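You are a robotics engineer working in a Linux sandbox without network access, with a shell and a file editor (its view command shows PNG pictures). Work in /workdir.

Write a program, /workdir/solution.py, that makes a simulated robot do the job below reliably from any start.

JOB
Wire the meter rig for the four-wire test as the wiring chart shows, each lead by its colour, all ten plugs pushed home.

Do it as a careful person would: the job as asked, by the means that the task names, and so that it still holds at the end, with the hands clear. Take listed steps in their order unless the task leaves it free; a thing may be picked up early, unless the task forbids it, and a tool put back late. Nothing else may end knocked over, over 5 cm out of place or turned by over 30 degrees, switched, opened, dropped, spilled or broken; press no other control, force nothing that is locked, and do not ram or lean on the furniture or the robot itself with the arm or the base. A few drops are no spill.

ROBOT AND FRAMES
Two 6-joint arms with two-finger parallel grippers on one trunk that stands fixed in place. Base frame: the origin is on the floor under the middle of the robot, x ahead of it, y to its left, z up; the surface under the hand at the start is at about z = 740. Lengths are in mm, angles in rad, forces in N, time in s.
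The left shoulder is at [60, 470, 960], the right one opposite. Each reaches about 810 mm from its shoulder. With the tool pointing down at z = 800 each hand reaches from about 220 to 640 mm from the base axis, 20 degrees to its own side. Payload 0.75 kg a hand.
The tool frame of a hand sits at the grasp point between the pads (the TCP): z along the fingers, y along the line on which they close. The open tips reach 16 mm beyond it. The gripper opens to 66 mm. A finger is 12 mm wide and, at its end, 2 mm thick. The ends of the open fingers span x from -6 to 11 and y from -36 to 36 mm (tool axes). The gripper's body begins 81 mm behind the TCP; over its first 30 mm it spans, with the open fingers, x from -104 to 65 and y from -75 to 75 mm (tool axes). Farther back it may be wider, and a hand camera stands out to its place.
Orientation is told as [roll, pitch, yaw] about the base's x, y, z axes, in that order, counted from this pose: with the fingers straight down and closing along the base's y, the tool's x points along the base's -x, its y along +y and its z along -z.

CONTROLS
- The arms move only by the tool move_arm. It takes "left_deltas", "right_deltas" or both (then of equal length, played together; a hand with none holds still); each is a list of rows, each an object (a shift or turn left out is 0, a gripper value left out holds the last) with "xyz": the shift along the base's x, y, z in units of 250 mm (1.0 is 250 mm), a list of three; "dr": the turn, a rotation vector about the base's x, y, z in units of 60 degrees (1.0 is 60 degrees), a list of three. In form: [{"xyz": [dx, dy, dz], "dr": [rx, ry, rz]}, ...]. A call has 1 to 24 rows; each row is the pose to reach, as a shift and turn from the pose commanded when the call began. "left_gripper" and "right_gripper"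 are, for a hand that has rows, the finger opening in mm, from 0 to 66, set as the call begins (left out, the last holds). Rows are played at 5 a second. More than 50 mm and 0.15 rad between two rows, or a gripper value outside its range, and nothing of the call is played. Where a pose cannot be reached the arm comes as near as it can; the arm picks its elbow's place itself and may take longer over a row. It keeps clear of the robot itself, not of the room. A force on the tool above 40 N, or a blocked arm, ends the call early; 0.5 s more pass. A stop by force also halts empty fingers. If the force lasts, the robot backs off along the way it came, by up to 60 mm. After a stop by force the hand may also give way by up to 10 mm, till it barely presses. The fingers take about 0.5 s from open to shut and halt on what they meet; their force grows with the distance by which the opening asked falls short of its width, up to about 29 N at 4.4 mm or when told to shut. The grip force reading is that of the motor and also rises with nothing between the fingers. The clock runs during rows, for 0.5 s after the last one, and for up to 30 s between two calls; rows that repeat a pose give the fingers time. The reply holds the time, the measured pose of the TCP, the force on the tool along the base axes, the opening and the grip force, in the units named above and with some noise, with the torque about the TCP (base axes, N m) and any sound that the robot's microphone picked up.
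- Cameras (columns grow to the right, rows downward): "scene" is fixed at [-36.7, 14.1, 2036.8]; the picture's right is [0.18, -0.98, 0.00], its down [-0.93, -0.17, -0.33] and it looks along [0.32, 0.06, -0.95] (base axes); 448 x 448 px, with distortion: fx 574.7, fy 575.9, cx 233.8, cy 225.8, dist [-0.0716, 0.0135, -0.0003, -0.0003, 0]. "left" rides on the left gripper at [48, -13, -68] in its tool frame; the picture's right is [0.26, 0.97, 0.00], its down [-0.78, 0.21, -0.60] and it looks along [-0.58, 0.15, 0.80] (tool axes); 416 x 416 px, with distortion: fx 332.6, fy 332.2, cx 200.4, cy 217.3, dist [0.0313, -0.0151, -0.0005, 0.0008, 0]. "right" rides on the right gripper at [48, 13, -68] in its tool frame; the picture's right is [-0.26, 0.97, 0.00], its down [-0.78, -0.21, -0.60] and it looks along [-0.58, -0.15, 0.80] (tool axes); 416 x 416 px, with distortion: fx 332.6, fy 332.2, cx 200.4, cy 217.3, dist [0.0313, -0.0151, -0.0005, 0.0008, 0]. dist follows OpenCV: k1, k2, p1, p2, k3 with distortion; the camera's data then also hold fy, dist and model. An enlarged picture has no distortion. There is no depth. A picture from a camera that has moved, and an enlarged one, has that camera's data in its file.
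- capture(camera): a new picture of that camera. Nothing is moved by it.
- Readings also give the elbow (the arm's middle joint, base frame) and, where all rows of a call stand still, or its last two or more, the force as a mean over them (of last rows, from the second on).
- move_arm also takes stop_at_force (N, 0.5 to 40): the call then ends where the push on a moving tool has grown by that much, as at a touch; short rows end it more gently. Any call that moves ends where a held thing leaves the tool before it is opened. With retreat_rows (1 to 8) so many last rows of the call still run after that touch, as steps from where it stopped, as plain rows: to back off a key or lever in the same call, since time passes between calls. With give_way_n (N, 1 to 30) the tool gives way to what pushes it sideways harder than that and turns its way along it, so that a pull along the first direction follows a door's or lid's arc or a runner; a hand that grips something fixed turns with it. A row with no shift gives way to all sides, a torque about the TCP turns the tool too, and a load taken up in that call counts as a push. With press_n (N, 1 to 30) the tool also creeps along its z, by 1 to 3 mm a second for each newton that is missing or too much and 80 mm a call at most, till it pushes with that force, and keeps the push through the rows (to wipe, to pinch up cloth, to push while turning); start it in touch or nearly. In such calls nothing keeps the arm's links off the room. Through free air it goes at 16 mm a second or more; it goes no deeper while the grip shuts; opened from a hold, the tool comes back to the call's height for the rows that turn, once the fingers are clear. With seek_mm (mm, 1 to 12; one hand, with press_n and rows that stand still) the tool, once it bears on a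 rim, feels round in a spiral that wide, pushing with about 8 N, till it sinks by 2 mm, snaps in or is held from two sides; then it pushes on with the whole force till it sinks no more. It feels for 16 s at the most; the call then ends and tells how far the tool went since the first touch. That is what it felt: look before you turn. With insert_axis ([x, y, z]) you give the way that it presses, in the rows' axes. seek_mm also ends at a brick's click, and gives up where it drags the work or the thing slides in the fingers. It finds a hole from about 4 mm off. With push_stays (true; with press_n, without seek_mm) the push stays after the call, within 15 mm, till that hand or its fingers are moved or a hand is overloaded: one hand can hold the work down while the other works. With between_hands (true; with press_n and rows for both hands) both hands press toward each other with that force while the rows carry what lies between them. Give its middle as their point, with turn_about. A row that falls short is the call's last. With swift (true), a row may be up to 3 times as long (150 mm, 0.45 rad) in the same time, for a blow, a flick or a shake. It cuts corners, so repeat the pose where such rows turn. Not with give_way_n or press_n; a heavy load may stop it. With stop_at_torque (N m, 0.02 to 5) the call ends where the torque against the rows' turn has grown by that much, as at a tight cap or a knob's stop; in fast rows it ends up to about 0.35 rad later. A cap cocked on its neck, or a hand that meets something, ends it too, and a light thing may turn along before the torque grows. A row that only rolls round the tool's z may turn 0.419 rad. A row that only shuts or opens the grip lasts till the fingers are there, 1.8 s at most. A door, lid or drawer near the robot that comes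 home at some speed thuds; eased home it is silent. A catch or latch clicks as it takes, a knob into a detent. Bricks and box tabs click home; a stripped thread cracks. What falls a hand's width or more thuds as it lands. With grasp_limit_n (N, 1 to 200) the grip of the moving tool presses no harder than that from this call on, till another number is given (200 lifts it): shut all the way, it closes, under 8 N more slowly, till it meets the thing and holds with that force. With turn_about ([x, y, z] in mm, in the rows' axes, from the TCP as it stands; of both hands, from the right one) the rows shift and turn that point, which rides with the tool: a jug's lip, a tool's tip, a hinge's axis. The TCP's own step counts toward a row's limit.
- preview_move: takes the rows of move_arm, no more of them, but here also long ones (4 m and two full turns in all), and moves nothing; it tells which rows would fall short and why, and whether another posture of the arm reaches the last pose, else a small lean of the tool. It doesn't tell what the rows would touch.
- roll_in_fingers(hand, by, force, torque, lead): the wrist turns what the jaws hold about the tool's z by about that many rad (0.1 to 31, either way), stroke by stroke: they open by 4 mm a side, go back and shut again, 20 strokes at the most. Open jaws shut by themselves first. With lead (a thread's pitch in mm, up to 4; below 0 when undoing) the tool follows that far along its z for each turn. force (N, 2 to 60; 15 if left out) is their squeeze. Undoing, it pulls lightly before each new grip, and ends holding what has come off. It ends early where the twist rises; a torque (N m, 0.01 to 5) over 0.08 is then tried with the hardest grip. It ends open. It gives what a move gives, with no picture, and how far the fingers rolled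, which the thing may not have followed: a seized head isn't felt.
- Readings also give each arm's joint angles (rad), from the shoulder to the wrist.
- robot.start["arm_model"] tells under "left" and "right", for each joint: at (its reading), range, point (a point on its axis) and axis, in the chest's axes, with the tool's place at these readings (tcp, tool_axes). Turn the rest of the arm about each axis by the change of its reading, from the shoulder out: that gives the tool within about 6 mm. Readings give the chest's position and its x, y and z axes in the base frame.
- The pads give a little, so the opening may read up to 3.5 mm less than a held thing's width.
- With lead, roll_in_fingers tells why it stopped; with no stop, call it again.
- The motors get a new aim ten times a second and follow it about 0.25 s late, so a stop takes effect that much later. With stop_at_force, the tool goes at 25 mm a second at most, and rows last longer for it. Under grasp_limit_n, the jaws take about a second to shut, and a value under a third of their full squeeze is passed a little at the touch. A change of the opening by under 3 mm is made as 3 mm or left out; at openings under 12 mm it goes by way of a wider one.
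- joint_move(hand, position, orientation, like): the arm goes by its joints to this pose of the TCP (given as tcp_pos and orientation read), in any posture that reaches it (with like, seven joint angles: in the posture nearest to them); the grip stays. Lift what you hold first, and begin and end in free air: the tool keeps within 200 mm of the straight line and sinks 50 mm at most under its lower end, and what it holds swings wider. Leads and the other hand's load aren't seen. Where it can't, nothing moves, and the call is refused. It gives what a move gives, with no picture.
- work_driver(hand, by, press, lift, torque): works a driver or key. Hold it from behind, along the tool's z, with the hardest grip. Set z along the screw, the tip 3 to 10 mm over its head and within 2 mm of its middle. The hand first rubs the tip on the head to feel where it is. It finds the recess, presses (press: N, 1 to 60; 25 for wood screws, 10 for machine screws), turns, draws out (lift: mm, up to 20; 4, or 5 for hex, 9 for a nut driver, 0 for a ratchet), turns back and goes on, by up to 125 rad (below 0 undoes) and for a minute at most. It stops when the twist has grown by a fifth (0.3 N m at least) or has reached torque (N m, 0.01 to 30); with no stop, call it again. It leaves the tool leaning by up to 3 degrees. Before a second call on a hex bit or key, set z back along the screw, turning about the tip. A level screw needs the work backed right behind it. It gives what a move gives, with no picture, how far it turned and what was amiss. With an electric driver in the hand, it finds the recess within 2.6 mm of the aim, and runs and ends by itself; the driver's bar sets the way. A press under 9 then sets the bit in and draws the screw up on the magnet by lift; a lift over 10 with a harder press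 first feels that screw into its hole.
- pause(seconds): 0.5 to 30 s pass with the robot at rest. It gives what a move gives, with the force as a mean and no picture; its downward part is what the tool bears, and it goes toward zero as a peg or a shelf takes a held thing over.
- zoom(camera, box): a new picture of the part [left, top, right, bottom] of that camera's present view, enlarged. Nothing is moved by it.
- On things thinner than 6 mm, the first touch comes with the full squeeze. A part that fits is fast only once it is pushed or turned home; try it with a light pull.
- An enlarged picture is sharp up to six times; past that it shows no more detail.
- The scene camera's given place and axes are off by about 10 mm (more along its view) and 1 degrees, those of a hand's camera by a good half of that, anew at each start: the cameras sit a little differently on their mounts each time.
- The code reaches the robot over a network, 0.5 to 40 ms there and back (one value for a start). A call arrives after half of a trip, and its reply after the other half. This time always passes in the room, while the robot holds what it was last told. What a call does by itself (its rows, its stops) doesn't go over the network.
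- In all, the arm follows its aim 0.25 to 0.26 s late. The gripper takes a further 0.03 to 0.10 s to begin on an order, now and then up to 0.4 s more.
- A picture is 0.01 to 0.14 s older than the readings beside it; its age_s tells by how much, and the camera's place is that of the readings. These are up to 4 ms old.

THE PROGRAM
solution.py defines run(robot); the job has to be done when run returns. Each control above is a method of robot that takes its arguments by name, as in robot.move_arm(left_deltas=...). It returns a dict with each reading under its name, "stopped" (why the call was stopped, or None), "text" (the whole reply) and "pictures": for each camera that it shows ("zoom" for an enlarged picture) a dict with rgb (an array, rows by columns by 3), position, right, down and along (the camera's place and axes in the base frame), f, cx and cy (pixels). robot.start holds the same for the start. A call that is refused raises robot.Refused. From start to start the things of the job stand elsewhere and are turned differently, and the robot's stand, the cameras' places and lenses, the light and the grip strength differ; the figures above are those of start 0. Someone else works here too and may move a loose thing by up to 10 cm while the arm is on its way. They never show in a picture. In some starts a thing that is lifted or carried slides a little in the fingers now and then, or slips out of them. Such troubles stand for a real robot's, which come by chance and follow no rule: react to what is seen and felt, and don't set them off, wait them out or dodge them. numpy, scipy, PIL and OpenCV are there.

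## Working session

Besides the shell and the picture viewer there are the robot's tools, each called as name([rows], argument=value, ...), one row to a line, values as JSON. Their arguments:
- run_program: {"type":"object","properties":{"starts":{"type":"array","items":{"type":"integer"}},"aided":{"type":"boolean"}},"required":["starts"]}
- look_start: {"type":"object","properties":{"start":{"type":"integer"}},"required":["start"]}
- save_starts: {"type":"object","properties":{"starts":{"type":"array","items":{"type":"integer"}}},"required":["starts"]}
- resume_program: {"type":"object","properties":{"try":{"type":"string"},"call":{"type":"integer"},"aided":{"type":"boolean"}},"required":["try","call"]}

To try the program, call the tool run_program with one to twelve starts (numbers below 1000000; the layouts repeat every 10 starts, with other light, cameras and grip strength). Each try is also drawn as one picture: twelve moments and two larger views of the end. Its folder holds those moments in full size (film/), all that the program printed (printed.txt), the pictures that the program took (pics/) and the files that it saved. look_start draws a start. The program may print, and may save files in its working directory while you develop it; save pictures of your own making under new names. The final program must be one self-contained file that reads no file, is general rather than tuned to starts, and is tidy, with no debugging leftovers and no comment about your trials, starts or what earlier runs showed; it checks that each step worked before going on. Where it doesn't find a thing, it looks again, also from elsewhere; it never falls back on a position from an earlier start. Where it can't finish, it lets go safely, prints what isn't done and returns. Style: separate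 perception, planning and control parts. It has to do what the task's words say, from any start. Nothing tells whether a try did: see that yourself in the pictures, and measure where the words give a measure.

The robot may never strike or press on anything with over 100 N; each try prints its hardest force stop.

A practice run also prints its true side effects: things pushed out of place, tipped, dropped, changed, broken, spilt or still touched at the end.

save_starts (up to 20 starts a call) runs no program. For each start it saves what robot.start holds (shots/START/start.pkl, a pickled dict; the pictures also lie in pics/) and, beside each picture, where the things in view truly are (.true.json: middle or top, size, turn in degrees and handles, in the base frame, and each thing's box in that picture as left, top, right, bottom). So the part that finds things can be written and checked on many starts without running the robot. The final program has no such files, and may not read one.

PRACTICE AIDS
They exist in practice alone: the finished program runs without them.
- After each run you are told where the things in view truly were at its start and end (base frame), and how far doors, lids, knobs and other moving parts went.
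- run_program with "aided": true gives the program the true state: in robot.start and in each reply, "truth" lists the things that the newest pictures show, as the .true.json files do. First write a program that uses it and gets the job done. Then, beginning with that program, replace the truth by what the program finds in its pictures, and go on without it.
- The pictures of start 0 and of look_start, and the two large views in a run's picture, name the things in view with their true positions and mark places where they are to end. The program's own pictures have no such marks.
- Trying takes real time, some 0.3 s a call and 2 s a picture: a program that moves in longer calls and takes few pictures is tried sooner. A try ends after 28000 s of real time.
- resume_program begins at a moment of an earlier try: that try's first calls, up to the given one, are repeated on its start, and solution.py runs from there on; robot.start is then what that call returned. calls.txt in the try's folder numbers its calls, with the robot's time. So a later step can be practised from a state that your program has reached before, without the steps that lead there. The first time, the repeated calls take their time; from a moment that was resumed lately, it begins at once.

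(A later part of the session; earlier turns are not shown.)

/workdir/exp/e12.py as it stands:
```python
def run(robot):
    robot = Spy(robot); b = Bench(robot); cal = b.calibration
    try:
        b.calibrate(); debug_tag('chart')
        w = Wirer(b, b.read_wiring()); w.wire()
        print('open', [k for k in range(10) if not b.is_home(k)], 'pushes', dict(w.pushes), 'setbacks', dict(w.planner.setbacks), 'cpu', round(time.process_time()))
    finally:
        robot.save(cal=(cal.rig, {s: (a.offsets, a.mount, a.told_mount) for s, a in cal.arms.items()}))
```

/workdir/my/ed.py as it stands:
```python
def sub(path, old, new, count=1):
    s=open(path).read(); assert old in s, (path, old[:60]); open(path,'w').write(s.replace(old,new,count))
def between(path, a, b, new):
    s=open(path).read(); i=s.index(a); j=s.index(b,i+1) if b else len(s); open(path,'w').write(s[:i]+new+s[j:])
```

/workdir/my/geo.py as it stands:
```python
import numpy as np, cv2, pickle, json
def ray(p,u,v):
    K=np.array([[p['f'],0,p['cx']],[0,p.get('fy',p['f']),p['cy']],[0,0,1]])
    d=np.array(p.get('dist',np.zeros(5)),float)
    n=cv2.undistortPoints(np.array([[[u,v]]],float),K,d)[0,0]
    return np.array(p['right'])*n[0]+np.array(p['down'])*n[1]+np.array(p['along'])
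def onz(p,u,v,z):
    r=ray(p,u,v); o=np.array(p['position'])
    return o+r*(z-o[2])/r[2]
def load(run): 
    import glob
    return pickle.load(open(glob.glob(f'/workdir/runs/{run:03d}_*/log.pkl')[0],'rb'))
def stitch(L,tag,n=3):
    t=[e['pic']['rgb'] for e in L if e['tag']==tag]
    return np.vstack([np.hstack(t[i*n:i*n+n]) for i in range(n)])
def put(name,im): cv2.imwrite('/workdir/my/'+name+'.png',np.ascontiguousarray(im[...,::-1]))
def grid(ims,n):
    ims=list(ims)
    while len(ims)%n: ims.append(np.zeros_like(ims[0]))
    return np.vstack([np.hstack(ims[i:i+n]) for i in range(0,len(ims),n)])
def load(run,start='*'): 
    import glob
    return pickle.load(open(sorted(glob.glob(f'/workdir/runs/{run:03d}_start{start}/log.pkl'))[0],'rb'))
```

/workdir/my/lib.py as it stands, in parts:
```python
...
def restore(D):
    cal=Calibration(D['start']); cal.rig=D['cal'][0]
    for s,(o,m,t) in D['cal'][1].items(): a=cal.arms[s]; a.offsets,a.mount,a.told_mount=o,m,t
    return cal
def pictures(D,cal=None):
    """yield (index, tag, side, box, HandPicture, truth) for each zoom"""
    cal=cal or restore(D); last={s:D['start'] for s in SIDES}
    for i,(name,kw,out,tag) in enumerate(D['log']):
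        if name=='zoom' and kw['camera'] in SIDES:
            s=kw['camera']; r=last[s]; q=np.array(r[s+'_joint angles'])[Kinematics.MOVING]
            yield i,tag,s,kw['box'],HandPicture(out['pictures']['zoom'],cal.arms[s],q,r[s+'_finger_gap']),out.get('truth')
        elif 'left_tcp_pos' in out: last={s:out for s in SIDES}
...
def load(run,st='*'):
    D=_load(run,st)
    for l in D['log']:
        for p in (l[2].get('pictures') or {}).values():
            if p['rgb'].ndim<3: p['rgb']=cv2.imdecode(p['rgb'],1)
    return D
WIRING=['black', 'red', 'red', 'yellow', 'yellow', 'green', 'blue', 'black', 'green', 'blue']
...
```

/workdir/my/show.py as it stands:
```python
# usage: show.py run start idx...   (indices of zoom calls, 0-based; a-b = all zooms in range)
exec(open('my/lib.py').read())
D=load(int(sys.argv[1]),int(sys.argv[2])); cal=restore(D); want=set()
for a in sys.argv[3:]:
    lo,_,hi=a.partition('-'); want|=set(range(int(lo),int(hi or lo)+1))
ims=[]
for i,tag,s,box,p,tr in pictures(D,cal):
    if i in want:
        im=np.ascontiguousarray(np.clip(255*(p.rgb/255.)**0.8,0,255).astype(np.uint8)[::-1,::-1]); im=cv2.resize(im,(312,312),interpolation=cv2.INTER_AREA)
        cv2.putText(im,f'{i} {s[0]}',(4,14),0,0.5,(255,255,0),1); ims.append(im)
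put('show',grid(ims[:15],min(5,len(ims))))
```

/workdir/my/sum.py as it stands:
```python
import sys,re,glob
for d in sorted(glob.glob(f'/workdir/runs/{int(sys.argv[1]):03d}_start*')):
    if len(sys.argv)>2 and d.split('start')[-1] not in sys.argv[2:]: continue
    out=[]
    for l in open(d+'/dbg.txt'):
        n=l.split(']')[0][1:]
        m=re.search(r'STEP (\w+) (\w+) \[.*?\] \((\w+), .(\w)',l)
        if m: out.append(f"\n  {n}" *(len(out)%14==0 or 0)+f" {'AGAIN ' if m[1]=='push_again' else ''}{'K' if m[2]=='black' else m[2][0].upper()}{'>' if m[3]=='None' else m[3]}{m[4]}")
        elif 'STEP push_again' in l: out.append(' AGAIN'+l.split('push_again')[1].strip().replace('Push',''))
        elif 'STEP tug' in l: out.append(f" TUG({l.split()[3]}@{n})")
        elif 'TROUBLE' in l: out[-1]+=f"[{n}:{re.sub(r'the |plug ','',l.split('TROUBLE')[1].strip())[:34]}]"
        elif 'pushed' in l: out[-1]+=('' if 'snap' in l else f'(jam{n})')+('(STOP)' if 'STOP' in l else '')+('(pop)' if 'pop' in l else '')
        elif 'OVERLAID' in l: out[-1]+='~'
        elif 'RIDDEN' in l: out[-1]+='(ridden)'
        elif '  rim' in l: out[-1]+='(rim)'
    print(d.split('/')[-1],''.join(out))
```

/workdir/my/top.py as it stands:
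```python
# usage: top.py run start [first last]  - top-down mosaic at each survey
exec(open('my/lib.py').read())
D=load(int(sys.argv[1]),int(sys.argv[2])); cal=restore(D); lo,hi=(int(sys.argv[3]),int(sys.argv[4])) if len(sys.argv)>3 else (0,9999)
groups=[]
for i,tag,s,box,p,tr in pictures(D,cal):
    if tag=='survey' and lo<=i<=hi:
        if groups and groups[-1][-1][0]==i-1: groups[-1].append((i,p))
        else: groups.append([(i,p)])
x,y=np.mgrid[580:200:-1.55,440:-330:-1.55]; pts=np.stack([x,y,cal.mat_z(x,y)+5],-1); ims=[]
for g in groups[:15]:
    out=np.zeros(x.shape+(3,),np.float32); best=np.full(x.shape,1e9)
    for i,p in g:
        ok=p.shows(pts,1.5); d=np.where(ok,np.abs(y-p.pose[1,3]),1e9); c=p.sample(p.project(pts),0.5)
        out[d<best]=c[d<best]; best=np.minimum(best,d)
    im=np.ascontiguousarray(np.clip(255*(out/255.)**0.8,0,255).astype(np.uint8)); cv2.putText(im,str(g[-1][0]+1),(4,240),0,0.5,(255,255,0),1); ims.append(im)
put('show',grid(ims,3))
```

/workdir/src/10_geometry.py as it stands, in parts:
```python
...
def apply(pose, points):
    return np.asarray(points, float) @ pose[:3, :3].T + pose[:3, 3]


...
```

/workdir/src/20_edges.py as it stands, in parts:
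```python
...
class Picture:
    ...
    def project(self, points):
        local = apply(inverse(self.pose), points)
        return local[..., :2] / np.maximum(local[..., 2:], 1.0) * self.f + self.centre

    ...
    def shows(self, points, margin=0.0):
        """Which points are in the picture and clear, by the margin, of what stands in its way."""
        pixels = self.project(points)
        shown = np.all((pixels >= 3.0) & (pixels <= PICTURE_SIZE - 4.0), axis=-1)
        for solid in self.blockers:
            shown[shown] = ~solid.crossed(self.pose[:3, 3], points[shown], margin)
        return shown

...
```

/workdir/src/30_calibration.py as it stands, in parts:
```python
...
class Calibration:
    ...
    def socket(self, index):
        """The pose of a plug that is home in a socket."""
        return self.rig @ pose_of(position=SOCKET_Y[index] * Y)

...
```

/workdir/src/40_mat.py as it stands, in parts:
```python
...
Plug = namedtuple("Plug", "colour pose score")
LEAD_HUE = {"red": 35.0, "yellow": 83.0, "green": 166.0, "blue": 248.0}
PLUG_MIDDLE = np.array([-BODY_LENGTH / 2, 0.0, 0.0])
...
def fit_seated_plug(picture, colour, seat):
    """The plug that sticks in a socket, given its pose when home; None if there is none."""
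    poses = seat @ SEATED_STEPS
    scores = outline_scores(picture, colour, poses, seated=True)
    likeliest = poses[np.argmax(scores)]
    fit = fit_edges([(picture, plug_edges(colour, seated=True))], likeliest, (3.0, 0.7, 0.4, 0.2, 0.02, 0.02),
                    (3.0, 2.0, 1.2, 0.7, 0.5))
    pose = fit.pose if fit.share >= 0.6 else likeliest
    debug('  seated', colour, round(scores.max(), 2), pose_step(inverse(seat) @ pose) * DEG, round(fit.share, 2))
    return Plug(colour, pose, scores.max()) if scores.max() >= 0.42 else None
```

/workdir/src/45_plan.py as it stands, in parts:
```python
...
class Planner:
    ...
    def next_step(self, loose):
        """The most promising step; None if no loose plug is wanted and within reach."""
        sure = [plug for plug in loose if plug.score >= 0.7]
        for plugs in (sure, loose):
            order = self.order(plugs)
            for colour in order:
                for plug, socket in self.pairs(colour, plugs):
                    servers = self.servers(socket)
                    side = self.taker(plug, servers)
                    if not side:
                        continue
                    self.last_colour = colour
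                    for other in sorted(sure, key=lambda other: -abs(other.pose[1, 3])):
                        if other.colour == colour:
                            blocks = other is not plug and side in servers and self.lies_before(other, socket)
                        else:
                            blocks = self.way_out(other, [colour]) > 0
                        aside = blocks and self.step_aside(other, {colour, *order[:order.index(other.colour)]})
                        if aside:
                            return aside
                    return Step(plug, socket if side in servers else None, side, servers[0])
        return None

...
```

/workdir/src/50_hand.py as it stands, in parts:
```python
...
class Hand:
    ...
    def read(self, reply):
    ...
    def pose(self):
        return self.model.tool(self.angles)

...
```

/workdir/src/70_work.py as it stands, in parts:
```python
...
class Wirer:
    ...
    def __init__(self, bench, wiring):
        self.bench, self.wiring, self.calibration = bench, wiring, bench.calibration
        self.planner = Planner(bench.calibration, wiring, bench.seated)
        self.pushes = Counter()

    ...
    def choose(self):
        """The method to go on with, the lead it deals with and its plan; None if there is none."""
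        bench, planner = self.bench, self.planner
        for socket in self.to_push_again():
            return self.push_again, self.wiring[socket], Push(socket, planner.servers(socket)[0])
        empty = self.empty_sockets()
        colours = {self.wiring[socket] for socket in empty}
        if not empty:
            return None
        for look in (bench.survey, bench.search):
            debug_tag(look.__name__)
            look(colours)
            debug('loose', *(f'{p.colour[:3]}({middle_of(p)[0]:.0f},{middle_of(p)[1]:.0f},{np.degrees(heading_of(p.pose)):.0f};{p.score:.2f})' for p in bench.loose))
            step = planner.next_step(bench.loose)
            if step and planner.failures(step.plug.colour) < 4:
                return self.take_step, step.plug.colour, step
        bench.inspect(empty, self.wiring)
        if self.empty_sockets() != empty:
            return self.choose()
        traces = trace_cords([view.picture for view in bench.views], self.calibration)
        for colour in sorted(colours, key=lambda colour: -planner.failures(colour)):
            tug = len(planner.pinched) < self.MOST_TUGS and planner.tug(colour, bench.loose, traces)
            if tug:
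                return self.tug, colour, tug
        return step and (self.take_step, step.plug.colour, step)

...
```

```bash
cd /workdir; cat > my/t_seat2.py <<'E'
exec(open('my/lib.py').read())
import re
from collections import defaultdict
full=defaultdict(list); empty=defaultdict(list); last=[]
debug=lambda *a: last.append(a)
for run,st in [(int(a.split(':')[0]),int(a.split(':')[1])) for a in sys.argv[1:]]:
  D=load(run,st); cal=restore(D); n=0
  for i,tag,s,box,p,tr in pictures(D,cal):
    if tag=='inspect':
        k=min(range(10),key=lambda k:np.linalg.norm(p.project(apply(cal.socket(k),PLUG_MIDDLE))-208))
        t=[t for t in tr if t['name'].endswith('plug') and np.linalg.norm((t['centre']-apply(cal.socket(k),PLUG_MIDDLE))[1:])<12]
        fit_seated_plug(p,WIRING[k],cal.socket(k)); a=last[-1]
        if t and t[0]['centre'][0]%50 in(1,2): full[WIRING[k]].append((a[2],-a[3][0]))
    elif 20<i<110 and p.pose[2,3]<930:
        for k in range(10):
            if p.shows(apply(cal.socket(k),np.outer([0,-20,-42],X))).all() and len(empty[WIRING[k],st])<3:
                fit_seated_plug(p,WIRING[k],cal.socket(k)); empty[WIRING[k],st].append(last[-1][2])
for c,v in full.items():
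    v=np.array(v); print(c,'score min',v[:,0].min(),'out',np.sort(v[:,1]).round(1),'empty max',np.sort([x for (cc,s),e in empty.items() if cc==c for x in e])[-4:])
E
python3 my/t_seat2.py 24:0 24:1 24:3 24:7 25:11 > /tmp/a.txt & python3 my/t_seat2.py 25:12 25:14 25:15 25:16 25:18; wait; cat /tmp/a.txt
```

```text
black score min 0.77 out [-1.7 -1.5 -1.2 -1.  -0.8 -0.8 -0.5 -0.5 -0.4  0.3  0.6  1.4] empty max [0.37 0.38 0.41 0.44]
red score min 0.97 out [-1.1 -0.5 -0.5 -0.5 -0.4 -0.4 -0.2 -0.2  0.1  0.4  0.4] empty max [0.16 0.18 0.21 0.28]
yellow score min 0.97 out [-0.9 -0.8 -0.8 -0.8 -0.5 -0.1  0.1  0.1  0.2  0.3  0.3  0.3] empty max [0.18 0.2  0.22 0.24]
blue score min 0.96 out [-1.2 -0.9 -0.7 -0.6 -0.4 -0.3 -0.3 -0.1  0.1  0.2  0.4  0.7] empty max [0.08 0.08 0.09 0.09]
green score min 0.96 out [-1.2 -0.6 -0.5 -0.3  0.   0.1  0.3  0.4  0.4  0.5] empty max [0.14 0.14 0.15 0.35]
black score min 0.7 out [-1.2 -1.1 -1.  -0.9 -0.8 -0.8 -0.4 -0.2  0.2  0.3] empty max [0.37 0.39 0.41 0.43]
red score min 0.97 out [-1.  -0.8 -0.8 -0.5 -0.5  0.   0.1  0.2  0.2  0.5] empty max [0.17 0.18 0.18 0.19]
yellow score min 0.97 out [-0.8 -0.7 -0.4 -0.4 -0.4 -0.3 -0.2  0.3  0.4  0.6] empty max [0.19 0.21 0.23 0.24]
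green score min 0.96 out [-1.1 -0.7 -0.7 -0.5 -0.4 -0.4  0.   0.1  0.6  0.6] empty max [0.17 0.18 0.19 0.19]
blue score min 0.95 out [-1.4 -1.  -0.6 -0.5 -0.5 -0.3 -0.2  0.1  0.5  0.5] empty max [0.11 0.12 0.14 0.19]
```

```bash
cd /workdir; cat > /tmp/p6.py <<'E'
exec(open('my/ed.py').read())
sub('src/40_mat.py','scores.max() >= 0.42','scores.max() >= 0.52')
sub('src/40_mat.py','''LEAD_HUE = {''','''SURE_SCORE = 0.7
LEAD_HUE = {''')
sub('src/45_plan.py','plug.score >= 0.7]','plug.score >= SURE_SCORE]')
p='src/70_work.py'
sub(p,'''            step = planner.next_step(bench.loose)
''','''            seen = Counter(plug.colour for plug in bench.loose if plug.score >= SURE_SCORE)
            missed = (Counter(self.wiring[socket] for socket in empty) - seen).total()
            if look == bench.survey and missed > self.missed:
                continue
            self.missed, step = missed, planner.next_step(bench.loose)
''')
sub(p,'self.pushes = Counter()','self.pushes, self.missed = Counter(), 0')
E
python3 /tmp/p6.py; ./build.sh exp/spy.py exp/e12.py
```

```text
2142 solution.py
```

run_program(starts=[11,12,9,18,13], aided=true)

```text
start 11: the program ran to its end; ended at 1619 s after 1646 calls; force stops 1, the hardest at 40 N; side effects: none; picture: runs/030_start11/film.png
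truly, at the start (base frame, mm): black patch lead middle [334.0, 277.0, 742.0]; black plug middle [459.0, 277.0, 746.0], turned -105.0 degrees; black plug middle [443.0, 215.0, 746.0], turned -105.0 degrees; red patch lead middle [301.0, 11.0, 744.0]; red plug middle [430.0, -5.0, 746.0], turned -110.0 degrees; red plug middle [399.0, -61.0, 746.0], turned -112.0 degrees; yellow patch lead middle [334.0, -150.0, 742.0]; yellow plug middle [459.0, -162.0, 746.0], turned -110.0 degrees; yellow plug middle [436.0, -222.0, 746.0], turned -110.0 degrees; green patch lead middle [359.0, 362.0, 742.0]; green plug middle [479.0, 400.0, 746.0], turned -87.0 degrees; green plug middle [482.0, 336.0, 746.0], turned -87.0 degrees; blue patch lead middle [295.0, 38.0, 744.0]; blue plug middle [381.0, 127.0, 746.0], turned -57.0 degrees; blue plug middle [415.0, 76.0, 746.0], turned -61.0 degrees
truly, at the end (base frame, mm): black patch lead middle [444.0, 143.0, 769.0]; black plug middle [502.0, 315.0, 774.0], turned -90.0 degrees; black plug middle [502.0, -9.0, 774.0], turned -90.0 degrees; red patch lead middle [384.0, 236.0, 753.0]; red plug middle [502.0, 275.0, 774.0], turned -90.0 degrees; red plug middle [502.0, 213.0, 774.0], turned -90.0 degrees; yellow patch lead middle [383.0, 142.0, 756.0]; yellow plug middle [502.0, 173.0, 774.0], turned -90.0 degrees; yellow plug middle [502.0, 111.0, 774.0], turned -91.0 degrees; green patch lead middle [414.0, 29.0, 758.0]; green plug middle [502.0, 71.0, 774.0], turned -91.0 degrees; green plug middle [502.0, -71.0, 774.0], turned -90.0 degrees; blue patch lead middle [428.0, -22.0, 761.0]; blue plug middle [502.0, 31.0, 774.0], turned -89.0 degrees; blue plug middle [502.0, -111.0, 774.0], turned -90.0 degrees; steel bridge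 middle [355.0, -435.0, 745.0], turned -86.0 degrees
open [] pushes {} setbacks {} cpu 176

start 12: the program ran to its end; ended at 2293 s after 2191 calls; force stops 12, the hardest at 48 N; side effects: none; picture: runs/030_start12/film.png
truly, at the start (base frame, mm): black patch lead middle [312.0, 97.0, 743.0]; black plug middle [408.0, 177.0, 746.0], turned -62.0 degrees; black plug middle [436.0, 120.0, 746.0], turned -71.0 degrees; red patch lead middle [280.0, -133.0, 742.0]; red plug middle [377.0, -53.0, 746.0], turned -66.0 degrees; red plug middle [404.0, -112.0, 746.0], turned -66.0 degrees; yellow patch lead middle [362.0, -91.0, 747.0]; yellow plug middle [486.0, -104.0, 746.0], turned -113.0 degrees; yellow plug middle [461.0, -163.0, 746.0], turned -113.0 degrees; green patch lead middle [337.0, 279.0, 742.0]; green plug middle [451.0, 331.0, 746.0], turned -80.0 degrees; green plug middle [462.0, 268.0, 746.0], turned -80.0 degrees; blue patch lead middle [296.0, 20.0, 743.0]; blue plug middle [414.0, 56.0, 746.0], turned -87.0 degrees; blue plug middle [420.0, -7.0, 746.0], turned -90.0 degrees; wiring chart middle [764.0, 87.0, 873.0], turned -94.0 degrees
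truly, at the end (base frame, mm): black patch lead middle [432.0, 96.0, 766.0]; black plug middle [502.0, 265.0, 774.0], turned 98.0 degrees; black plug middle [502.0, -59.0, 774.0], turned 89.0 degrees; red patch lead middle [385.0, 180.0, 754.0]; red plug middle [502.0, 225.0, 774.0], turned -90.0 degrees; red plug middle [502.0, 163.0, 774.0], turned -90.0 degrees; yellow patch lead middle [482.0, 74.0, 770.0]; yellow plug middle [502.0, 61.0, 774.0], turned 91.0 degrees; yellow plug middle [502.0, 123.0, 774.0], turned 90.0 degrees; green patch lead middle [426.0, -31.0, 769.0]; green plug middle [501.0, -121.0, 774.0], turned -90.0 degrees; green plug middle [502.0, 21.0, 774.0], turned -90.0 degrees; blue patch lead middle [445.0, -49.0, 774.0]; blue plug middle [501.0, -19.0, 774.0], turned -90.0 degrees; blue plug middle [502.0, -161.0, 774.0], turned -90.0 degrees; steel bridge middle [355.0, -485.0, 745.0], turned -86.0 degrees
open [] pushes {9: 1} setbacks {} cpu 253

start 9: the program ran to its end; ended at 1245 s after 1251 calls; force stops 2, the hardest at 42 N; side effects: none; picture: runs/030_start9/film.png
truly, at the start (base frame, mm): black patch lead middle [316.0, 238.0, 743.0]; black plug middle [435.0, 198.0, 746.0], turned -122.0 degrees; black plug middle [398.0, 146.0, 746.0], turned -126.0 degrees; red patch lead middle [360.0, -71.0, 742.0]; red plug middle [485.0, -55.0, 746.0], turned -97.0 degrees; red plug middle [476.0, -118.0, 746.0], turned -97.0 degrees; yellow patch lead middle [282.0, -249.0, 742.0]; yellow plug middle [357.0, -149.0, 746.0], turned -52.0 degrees; yellow plug middle [397.0, -200.0, 746.0], turned -52.0 degrees; green patch lead middle [369.0, 305.0, 743.0]; green plug middle [498.0, 309.0, 746.0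], turned -99.0 degrees; green plug middle [477.0, 252.0, 746.0], turned -104.0 degrees; blue patch lead middle [308.0, 37.0, 742.0]; blue plug middle [433.0, 54.0, 746.0], turned -97.0 degrees; blue plug middle [424.0, -10.0, 746.0], turned -97.0 degrees
truly, at the end (base frame, mm): black patch lead middle [428.0, 103.0, 761.0]; black plug middle [502.0, 265.0, 774.0], turned -90.0 degrees; black plug middle [502.0, -59.0, 774.0], turned -90.0 degrees; red patch lead middle [383.0, 190.0, 759.0]; red plug middle [502.0, 163.0, 774.0], turned 89.0 degrees; yellow patch lead middle [384.0, 93.0, 767.0]; yellow plug middle [502.0, 61.0, 774.0], turned 89.0 degrees; yellow plug middle [502.0, 123.0, 774.0], turned -90.0 degrees; green patch lead middle [401.0, -9.0, 760.0]; green plug middle [502.0, 21.0, 774.0], turned -90.0 degrees; green plug middle [502.0, -121.0, 774.0], turned -90.0 degrees; blue patch lead middle [396.0, -56.0, 757.0]; blue plug middle [502.0, -19.0, 774.0], turned -89.0 degrees; blue plug middle [502.0, -161.0, 774.0], turned -89.0 degrees
open [] pushes {9: 1, 6: 1} setbacks {} cpu 103

start 18: the program ran to its end; ended at 1288 s after 1421 calls; force stops 0; side effects: none; picture: runs/030_start18/film.png
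truly, at the start (base frame, mm): black patch lead middle [347.0, 202.0, 742.0]; black plug middle [462.0, 251.0, 746.0], turned -82.0 degrees; black plug middle [472.0, 188.0, 746.0], turned -82.0 degrees; red patch lead middle [316.0, -114.0, 742.0]; red plug middle [431.0, -62.0, 746.0], turned -80.0 degrees; red plug middle [441.0, -126.0, 746.0], turned -80.0 degrees; yellow patch lead middle [379.0, -222.0, 742.0]; yellow plug middle [504.0, -215.0, 746.0], turned -102.0 degrees; yellow plug middle [491.0, -277.0, 746.0], turned -102.0 degrees; green patch lead middle [371.0, 287.0, 742.0]; green plug middle [472.0, 361.0, 746.0], turned -69.0 degrees; green plug middle [495.0, 301.0, 746.0], turned -69.0 degrees; blue patch lead middle [284.0, 96.0, 742.0]; blue plug middle [410.0, 92.0, 746.0], turned -107.0 degrees; blue plug middle [391.0, 30.0, 746.0], turned -107.0 degrees; wiring chart middle [752.0, 120.0, 873.0], turned -81.0 degrees
truly, at the end (base frame, mm): black patch lead middle [426.0, 98.0, 763.0]; black plug middle [502.0, 265.0, 774.0], turned -89.0 degrees; black plug middle [502.0, -59.0, 774.0], turned -90.0 degrees; red patch lead middle [383.0, 190.0, 755.0]; red plug middle [502.0, 225.0, 774.0], turned -90.0 degrees; red plug middle [502.0, 163.0, 774.0], turned -90.0 degrees; yellow patch lead middle [382.0, 91.0, 757.0]; yellow plug middle [502.0, 123.0, 774.0], turned -90.0 degrees; yellow plug middle [502.0, 61.0, 774.0], turned -91.0 degrees; green patch lead middle [417.0, -36.0, 767.0]; green plug middle [502.0, -121.0, 774.0], turned -89.0 degrees; green plug middle [502.0, 21.0, 774.0], turned 91.0 degrees; blue patch lead middle [422.0, -52.0, 761.0]; blue plug middle [502.0, -161.0, 774.0], turned -90.0 degrees; blue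 plug middle [502.0, -19.0, 774.0], turned -88.0 degrees
open [] pushes {} setbacks {} cpu 119

start 13: the program ran to its end; ended at 898 s after 986 calls; force stops 0; side effects: none; picture: runs/030_start13/film.png
truly, at the start (base frame, mm): black patch lead middle [357.0, 236.0, 742.0]; black plug middle [477.0, 199.0, 746.0], turned -122.0 degrees; black plug middle [443.0, 145.0, 746.0], turned -122.0 degrees; red patch lead middle [311.0, -39.0, 743.0]; red plug middle [435.0, -48.0, 746.0], turned -106.0 degrees; red plug middle [417.0, -110.0, 746.0], turned -109.0 degrees; yellow patch lead middle [287.0, -130.0, 742.0]; yellow plug middle [409.0, -158.0, 746.0], turned -118.0 degrees; yellow plug middle [379.0, -215.0, 746.0], turned -118.0 degrees; green patch lead middle [432.0, 350.0, 742.0]; green plug middle [552.0, 388.0, 746.0], turned -87.0 degrees; green plug middle [555.0, 325.0, 746.0], turned -87.0 degrees; blue patch lead middle [311.0, 8.0, 744.0]; blue plug middle [412.0, 65.0, 746.0], turned -81.0 degrees; blue plug middle [445.0, 9.0, 746.0], turned -79.0 degrees
truly, at the end (base frame, mm): black patch lead middle [426.0, 103.0, 763.0]; black plug middle [502.0, 265.0, 774.0], turned -90.0 degrees; black plug middle [502.0, -59.0, 774.0], turned -90.0 degrees; red patch lead middle [383.0, 188.0, 755.0]; red plug middle [502.0, 225.0, 774.0], turned -90.0 degrees; red plug middle [502.0, 163.0, 774.0], turned -90.0 degrees; yellow patch lead middle [387.0, 98.0, 756.0]; yellow plug middle [502.0, 61.0, 774.0], turned -91.0 degrees; yellow plug middle [502.0, 123.0, 774.0], turned -90.0 degrees; green patch lead middle [386.0, -46.0, 758.0]; green plug middle [502.0, 21.0, 774.0], turned -91.0 degrees; green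 plug middle [502.0, -121.0, 774.0], turned -90.0 degrees; blue patch lead middle [386.0, -88.0, 755.0]; blue plug middle [502.0, -19.0, 774.0], turned -90.0 degrees; blue plug middle [502.0, -161.0, 774.0], turned -90.0 degrees
open [] pushes {} setbacks {} cpu 78
```

```bash
cd /workdir; python3 my/sum.py 030
```

```text
030_start11 
  127 K>l K>l R1l K>l~ R2l G>l~ B>l[401:fingers do not get down to blue pl] B>l G>l G8r(rim)(rim)(rim)(rim)[636:green did not go into its socket] G8r G5l B>l B9r
  910 B6l~ K7r[1008:black did not go into its socket] K7r~[1047:black did not go into its socket] K>r Y>r Y3l Y4l K>l K7r~(jam1371)(STOP) K0l[1415:pictures do not agree on how black] K0l[1438:pictures do not agree on how black] K0l[1462:pictures do not agree on how black] K0l[1486:pictures do not agree on how black] TUG(black@1523)
  1563 K0l
030_start12 
  127 K>l R1l~ R2l Y>l B9r B6l[412:blue did not go into its socket] K>r Y>l B6r Y4l(rim)(rim)[658:yellow did not go into its socket] K>l~ G>l Y>r~ Y3l[802:left arm was stopped: stopped in r][808:2 left arm was stopped: stopped in]
  826 Y3l~[845:left arm was stopped: stopped in r][851:2 left arm was stopped: stopped in] Y>r~ AGAINblue 9 right(jam962)(STOP) K>l[988:pictures do not agree on how black] Y>r~ K>l B6l(rim)[1144:blue did not go into its socket] B6r G>l Y>r G5l Y>r G8r[1429:fingers do not get down to green p] G8r
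  1506 Y>r~ Y>r Y>r Y>r K0l[1662:left arm was stopped: stopped in r] K0l~[1694:left arm was stopped: stopped in r] K7r[1756:black did not go into its socket] TUG(black@1812) K0l~ K7r Y4l~(rim)(rim)(rim) Y3l
030_start13 
  127 K>l~ K>l R1l R2l Y>r B9r B6r K>l K7r K0l Y>r Y3l Y4l~ G>l
  841 G8r G5l
030_start18 
  127 K>l K>l~ R1l R2l G>l B>l B>l K7r(rim)(jam520) K0l B6r B9r[705:blue did not go into its socket] B9r G>l G8r[835:fingers shut to 13.7 mm instead of]
  848 G8r G5l[934:green did not go into its socket] G5r(rim) Y>r Y3l(rim)(rim)(rim)(rim)(rim)(rim)[1228:yellow did not go into its socket] Y3l Y>r Y4l
030_start9 
  127 Y>r R>r~ R>r~ B9r B6r G>l~ G8r G5l K>l K7r K0l R>r R1l R2l
  902 Y>r~[927:right arm was stopped: stopped in ] Y3l~[956:left arm was stopped: stopped in r][962:2 left arm was stopped: stopped in] Y3l~ Y4l AGAINblue 9 right(jam1155) AGAINblue 6 right(jam1217)
```

```bash
cd /workdir; cat my/seg.sh; sh my/seg.sh 030_start9 902 965 230; python3 my/show.py 030 9 903-965
```

```text
awk -v a=$2 -v b=$3 '{n=substr($1,2)+0} n>=a && n<=b' /workdir/runs/$1/dbg.txt | sed 's/  */ /g; s/\[ /[/g; s/ \]/]/g' | cut -c1-${4:-130}
[902] loose yel(317,-124,26;0.89) yel(360,-109,52;0.88)
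[902] STEP take_step yellow [360. -109.] (None, 'right', 'left', ())
[906] lying 448 0.83 0.76 [-0.73 -0.25 1.07 -1.49 1.49 -0.61]
[906] grasp [15. 0.] -13.0 False [369.54 -91.06 748.08 -0.69 1.37 53.37] OVERLAID
[911] down [0.21 0.69 0.79] [-7. -7.5 3.8]
[912] gap 11.0
[916] held (126, 0.71, array([-0.29, 0.02, -1.34, 3.44, -0.61, -0.18])) 11.0
[916] lay [337. 48. 746.47 0. 0. 0.]
[921] drag 17.0 [340. 5. 815.] [-3.8 -16.3 1.6]
[922] drag 36.0 [354. 30. 813.] [-3.5 -22.8 1.2]
[923] drag 34.0 [353. 31. 797.] [6. -3.8 3.4]
[924] drag 34.0 [353. 31. 780.] [6.9 -3.5 4.7]
[925] drag 34.0 [353. 31. 779.] [5.7 -4.2 4.2]
[927] TROUBLE the right arm was stopped: stopped in row 4 (right hand): the arm was blocked; the commanded pose is now the measured one
[939] loose yel(326,-101,-50;0.99) yel(348,-3,16;0.82)
[939] STEP take_step yellow [348. -3.] (3, 'left', 'left', ())
[943] lying 453 0.82 0.73 [-1.83 -1.05 2.26 -1.59 0.36 -3.06]
[943] grasp [15. 0.] -19.0 False [363.06 1.47 748.92 -0.05 0.32 16.93] OVERLAID
[949] down [-1.03 0.66 0.42] [-7.4 16.3 2.6]
[950] gap 11.0
[954] held (95, 0.57, array([0.03, 0.17, -1.36, 6.63, 6.73, 0.89])) 10.7
[956] TROUBLE the left arm was stopped: stopped in row 2 (left hand): the force on the tool passed its limit at 40 N (the readings are from after the stop); the commanded pose is now the measured one
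[962] TROUBLE2 the left arm was stopped: stopped in row 2 (left hand): the force on the tool passed its limit at 42 N (the readings are from after the stop); the commanded pose is now the measured one
```

View /workdir/my/show.png

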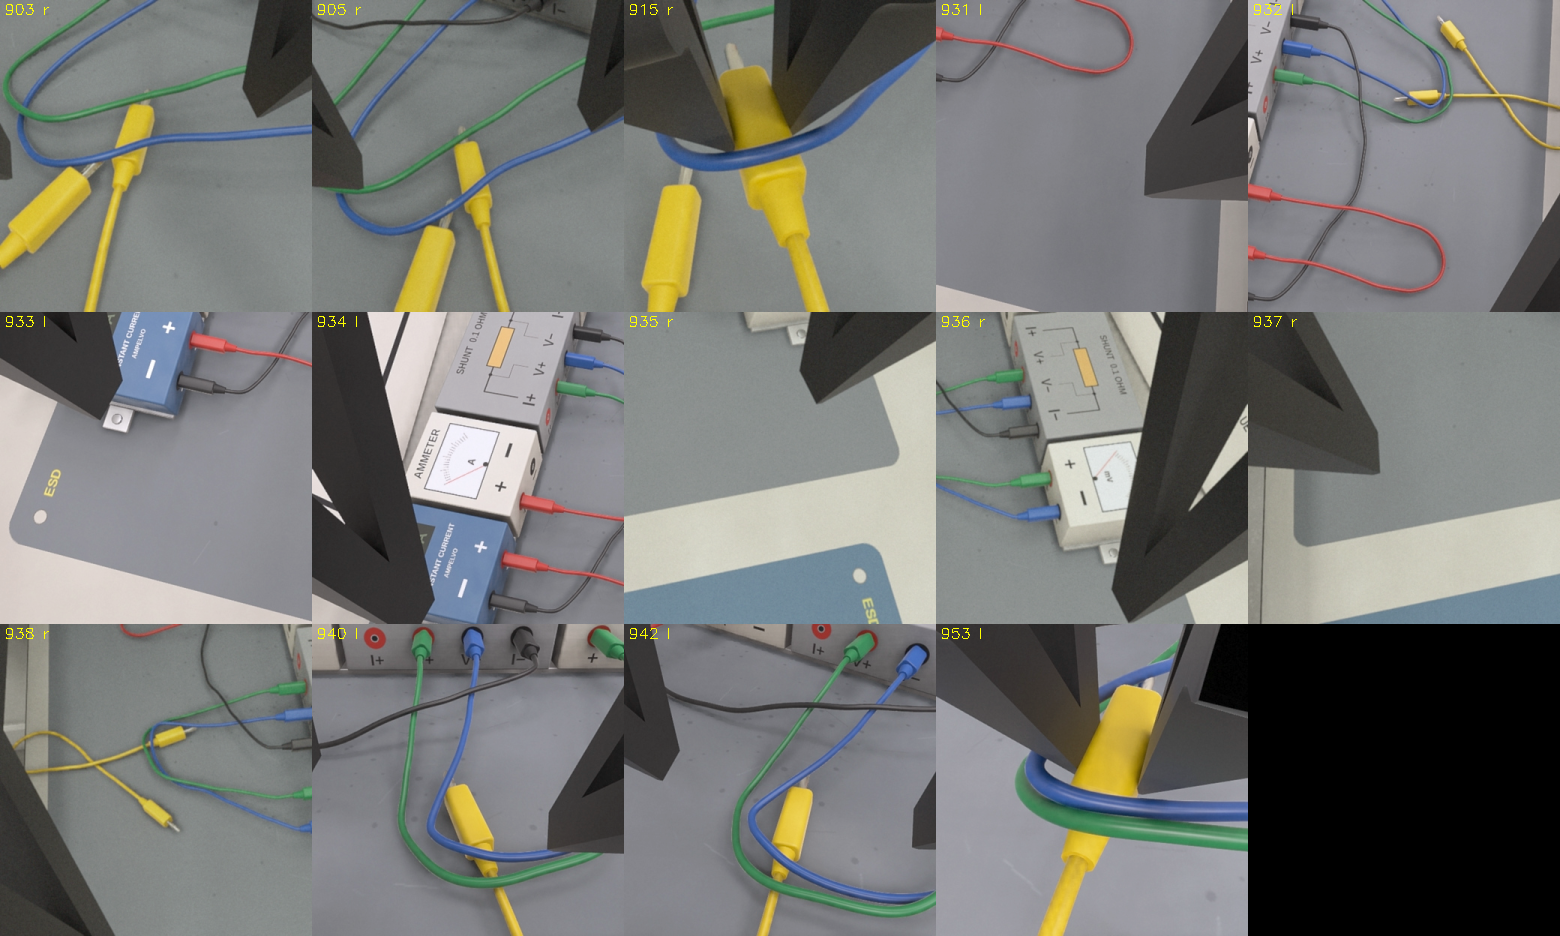

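```bash
cd /workdir; cat > my/calls.py <<'E'
import pickle,sys,glob,numpy as np
np.set_printoptions(precision=0,suppress=True)
D=pickle.load(open(f'runs/{int(sys.argv[1]):03d}_start{sys.argv[2]}/log.pkl','rb'))
for i in range(int(sys.argv[3]),int(sys.argv[4])+1):
    name,kw,o,tag=D['log'][i-1]
    if name=='move_arm':
        s='left' if 'left_deltas' in kw else 'right'
        print(i,s[0],len(kw[s+'_deltas']),np.round(np.array(kw[s+'_deltas'][-1]['xyz'])*250),np.round(o[s+'_tcp_pos']),np.round(o[s+'_ft_force']),o[s+'_finger_gap'],o.get('heard') or '',(o['stopped'] or '')[:50])
E
python3 my/calls.py 30 9 950 966; python3 my/top.py 030 9 0 950; cp my/show.png my/a.png; python3 my/top.py 030 12 0 1000
```

```text
950 l 4 [0. 0. 0.] [343. -12. 764.] [-7. 13.  4.] 11.0  
951 l 1 [ 1. -2. 10.] [342. -13. 768.] [-6. 12.  1.] 11.0  
952 l 7 [-46. -13.   5.] [329. -16. 771.] [ 16. -16.  -4.] 10.7  
953 l 7 [ 1. -3. 57.] [328. -15. 818.] [ 11.  -4. -12.] 10.7  
955 l 2 [ 9. 18. -1.] [333.  -5. 823.] [ 19. -25. -10.] 10.7  
956 l 2 [16. 30. -1.] [349.  13. 832.] [ 4. -3. -2.] 10.7  stopped in row 2 (left hand): the force on the too
957 l 1 [0. 0. 0.] [349.  13. 832.] [ 5. -4. -2.] 10.7  
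958 l 7 [ -1.   3. -72.] [346.  14. 766.] [ 1. -3.  4.] 10.7  
959 l 3 [0. 0. 0.] [347.  12. 766.] [ 5. -8.  4.] 19.4  
960 l 2 [-5. -1. 19.] [345.  14. 776.] [ 12. -18.  -6.] 19.4  
961 l 4 [ 1. -2. 58.] [347.  14. 826.] [  8. -11. -11.] 20.0  
962 l 20 [ 55. 313. 233.] [360.   8. 849.] [ 2. -1. -2.] 56.8  stopped in row 2 (left hand): the force on the too
963 l 3 [0. 0. 0.] [360.   9. 848.] [-1.  4. -2.] 56.5  
964 l 6 [-21.   3.  61.] [335.  16. 891.] [ 3. -7. -6.] 57.7  
965 l 20 [ 67. 308. 171.] [ 405.  318. 1071.] [ 1. -1. -6.] 65.8  
966 l 4 [-0.  6. -9.] [ 406.  324. 1066.] [12. -7.  6.] 65.8  
```

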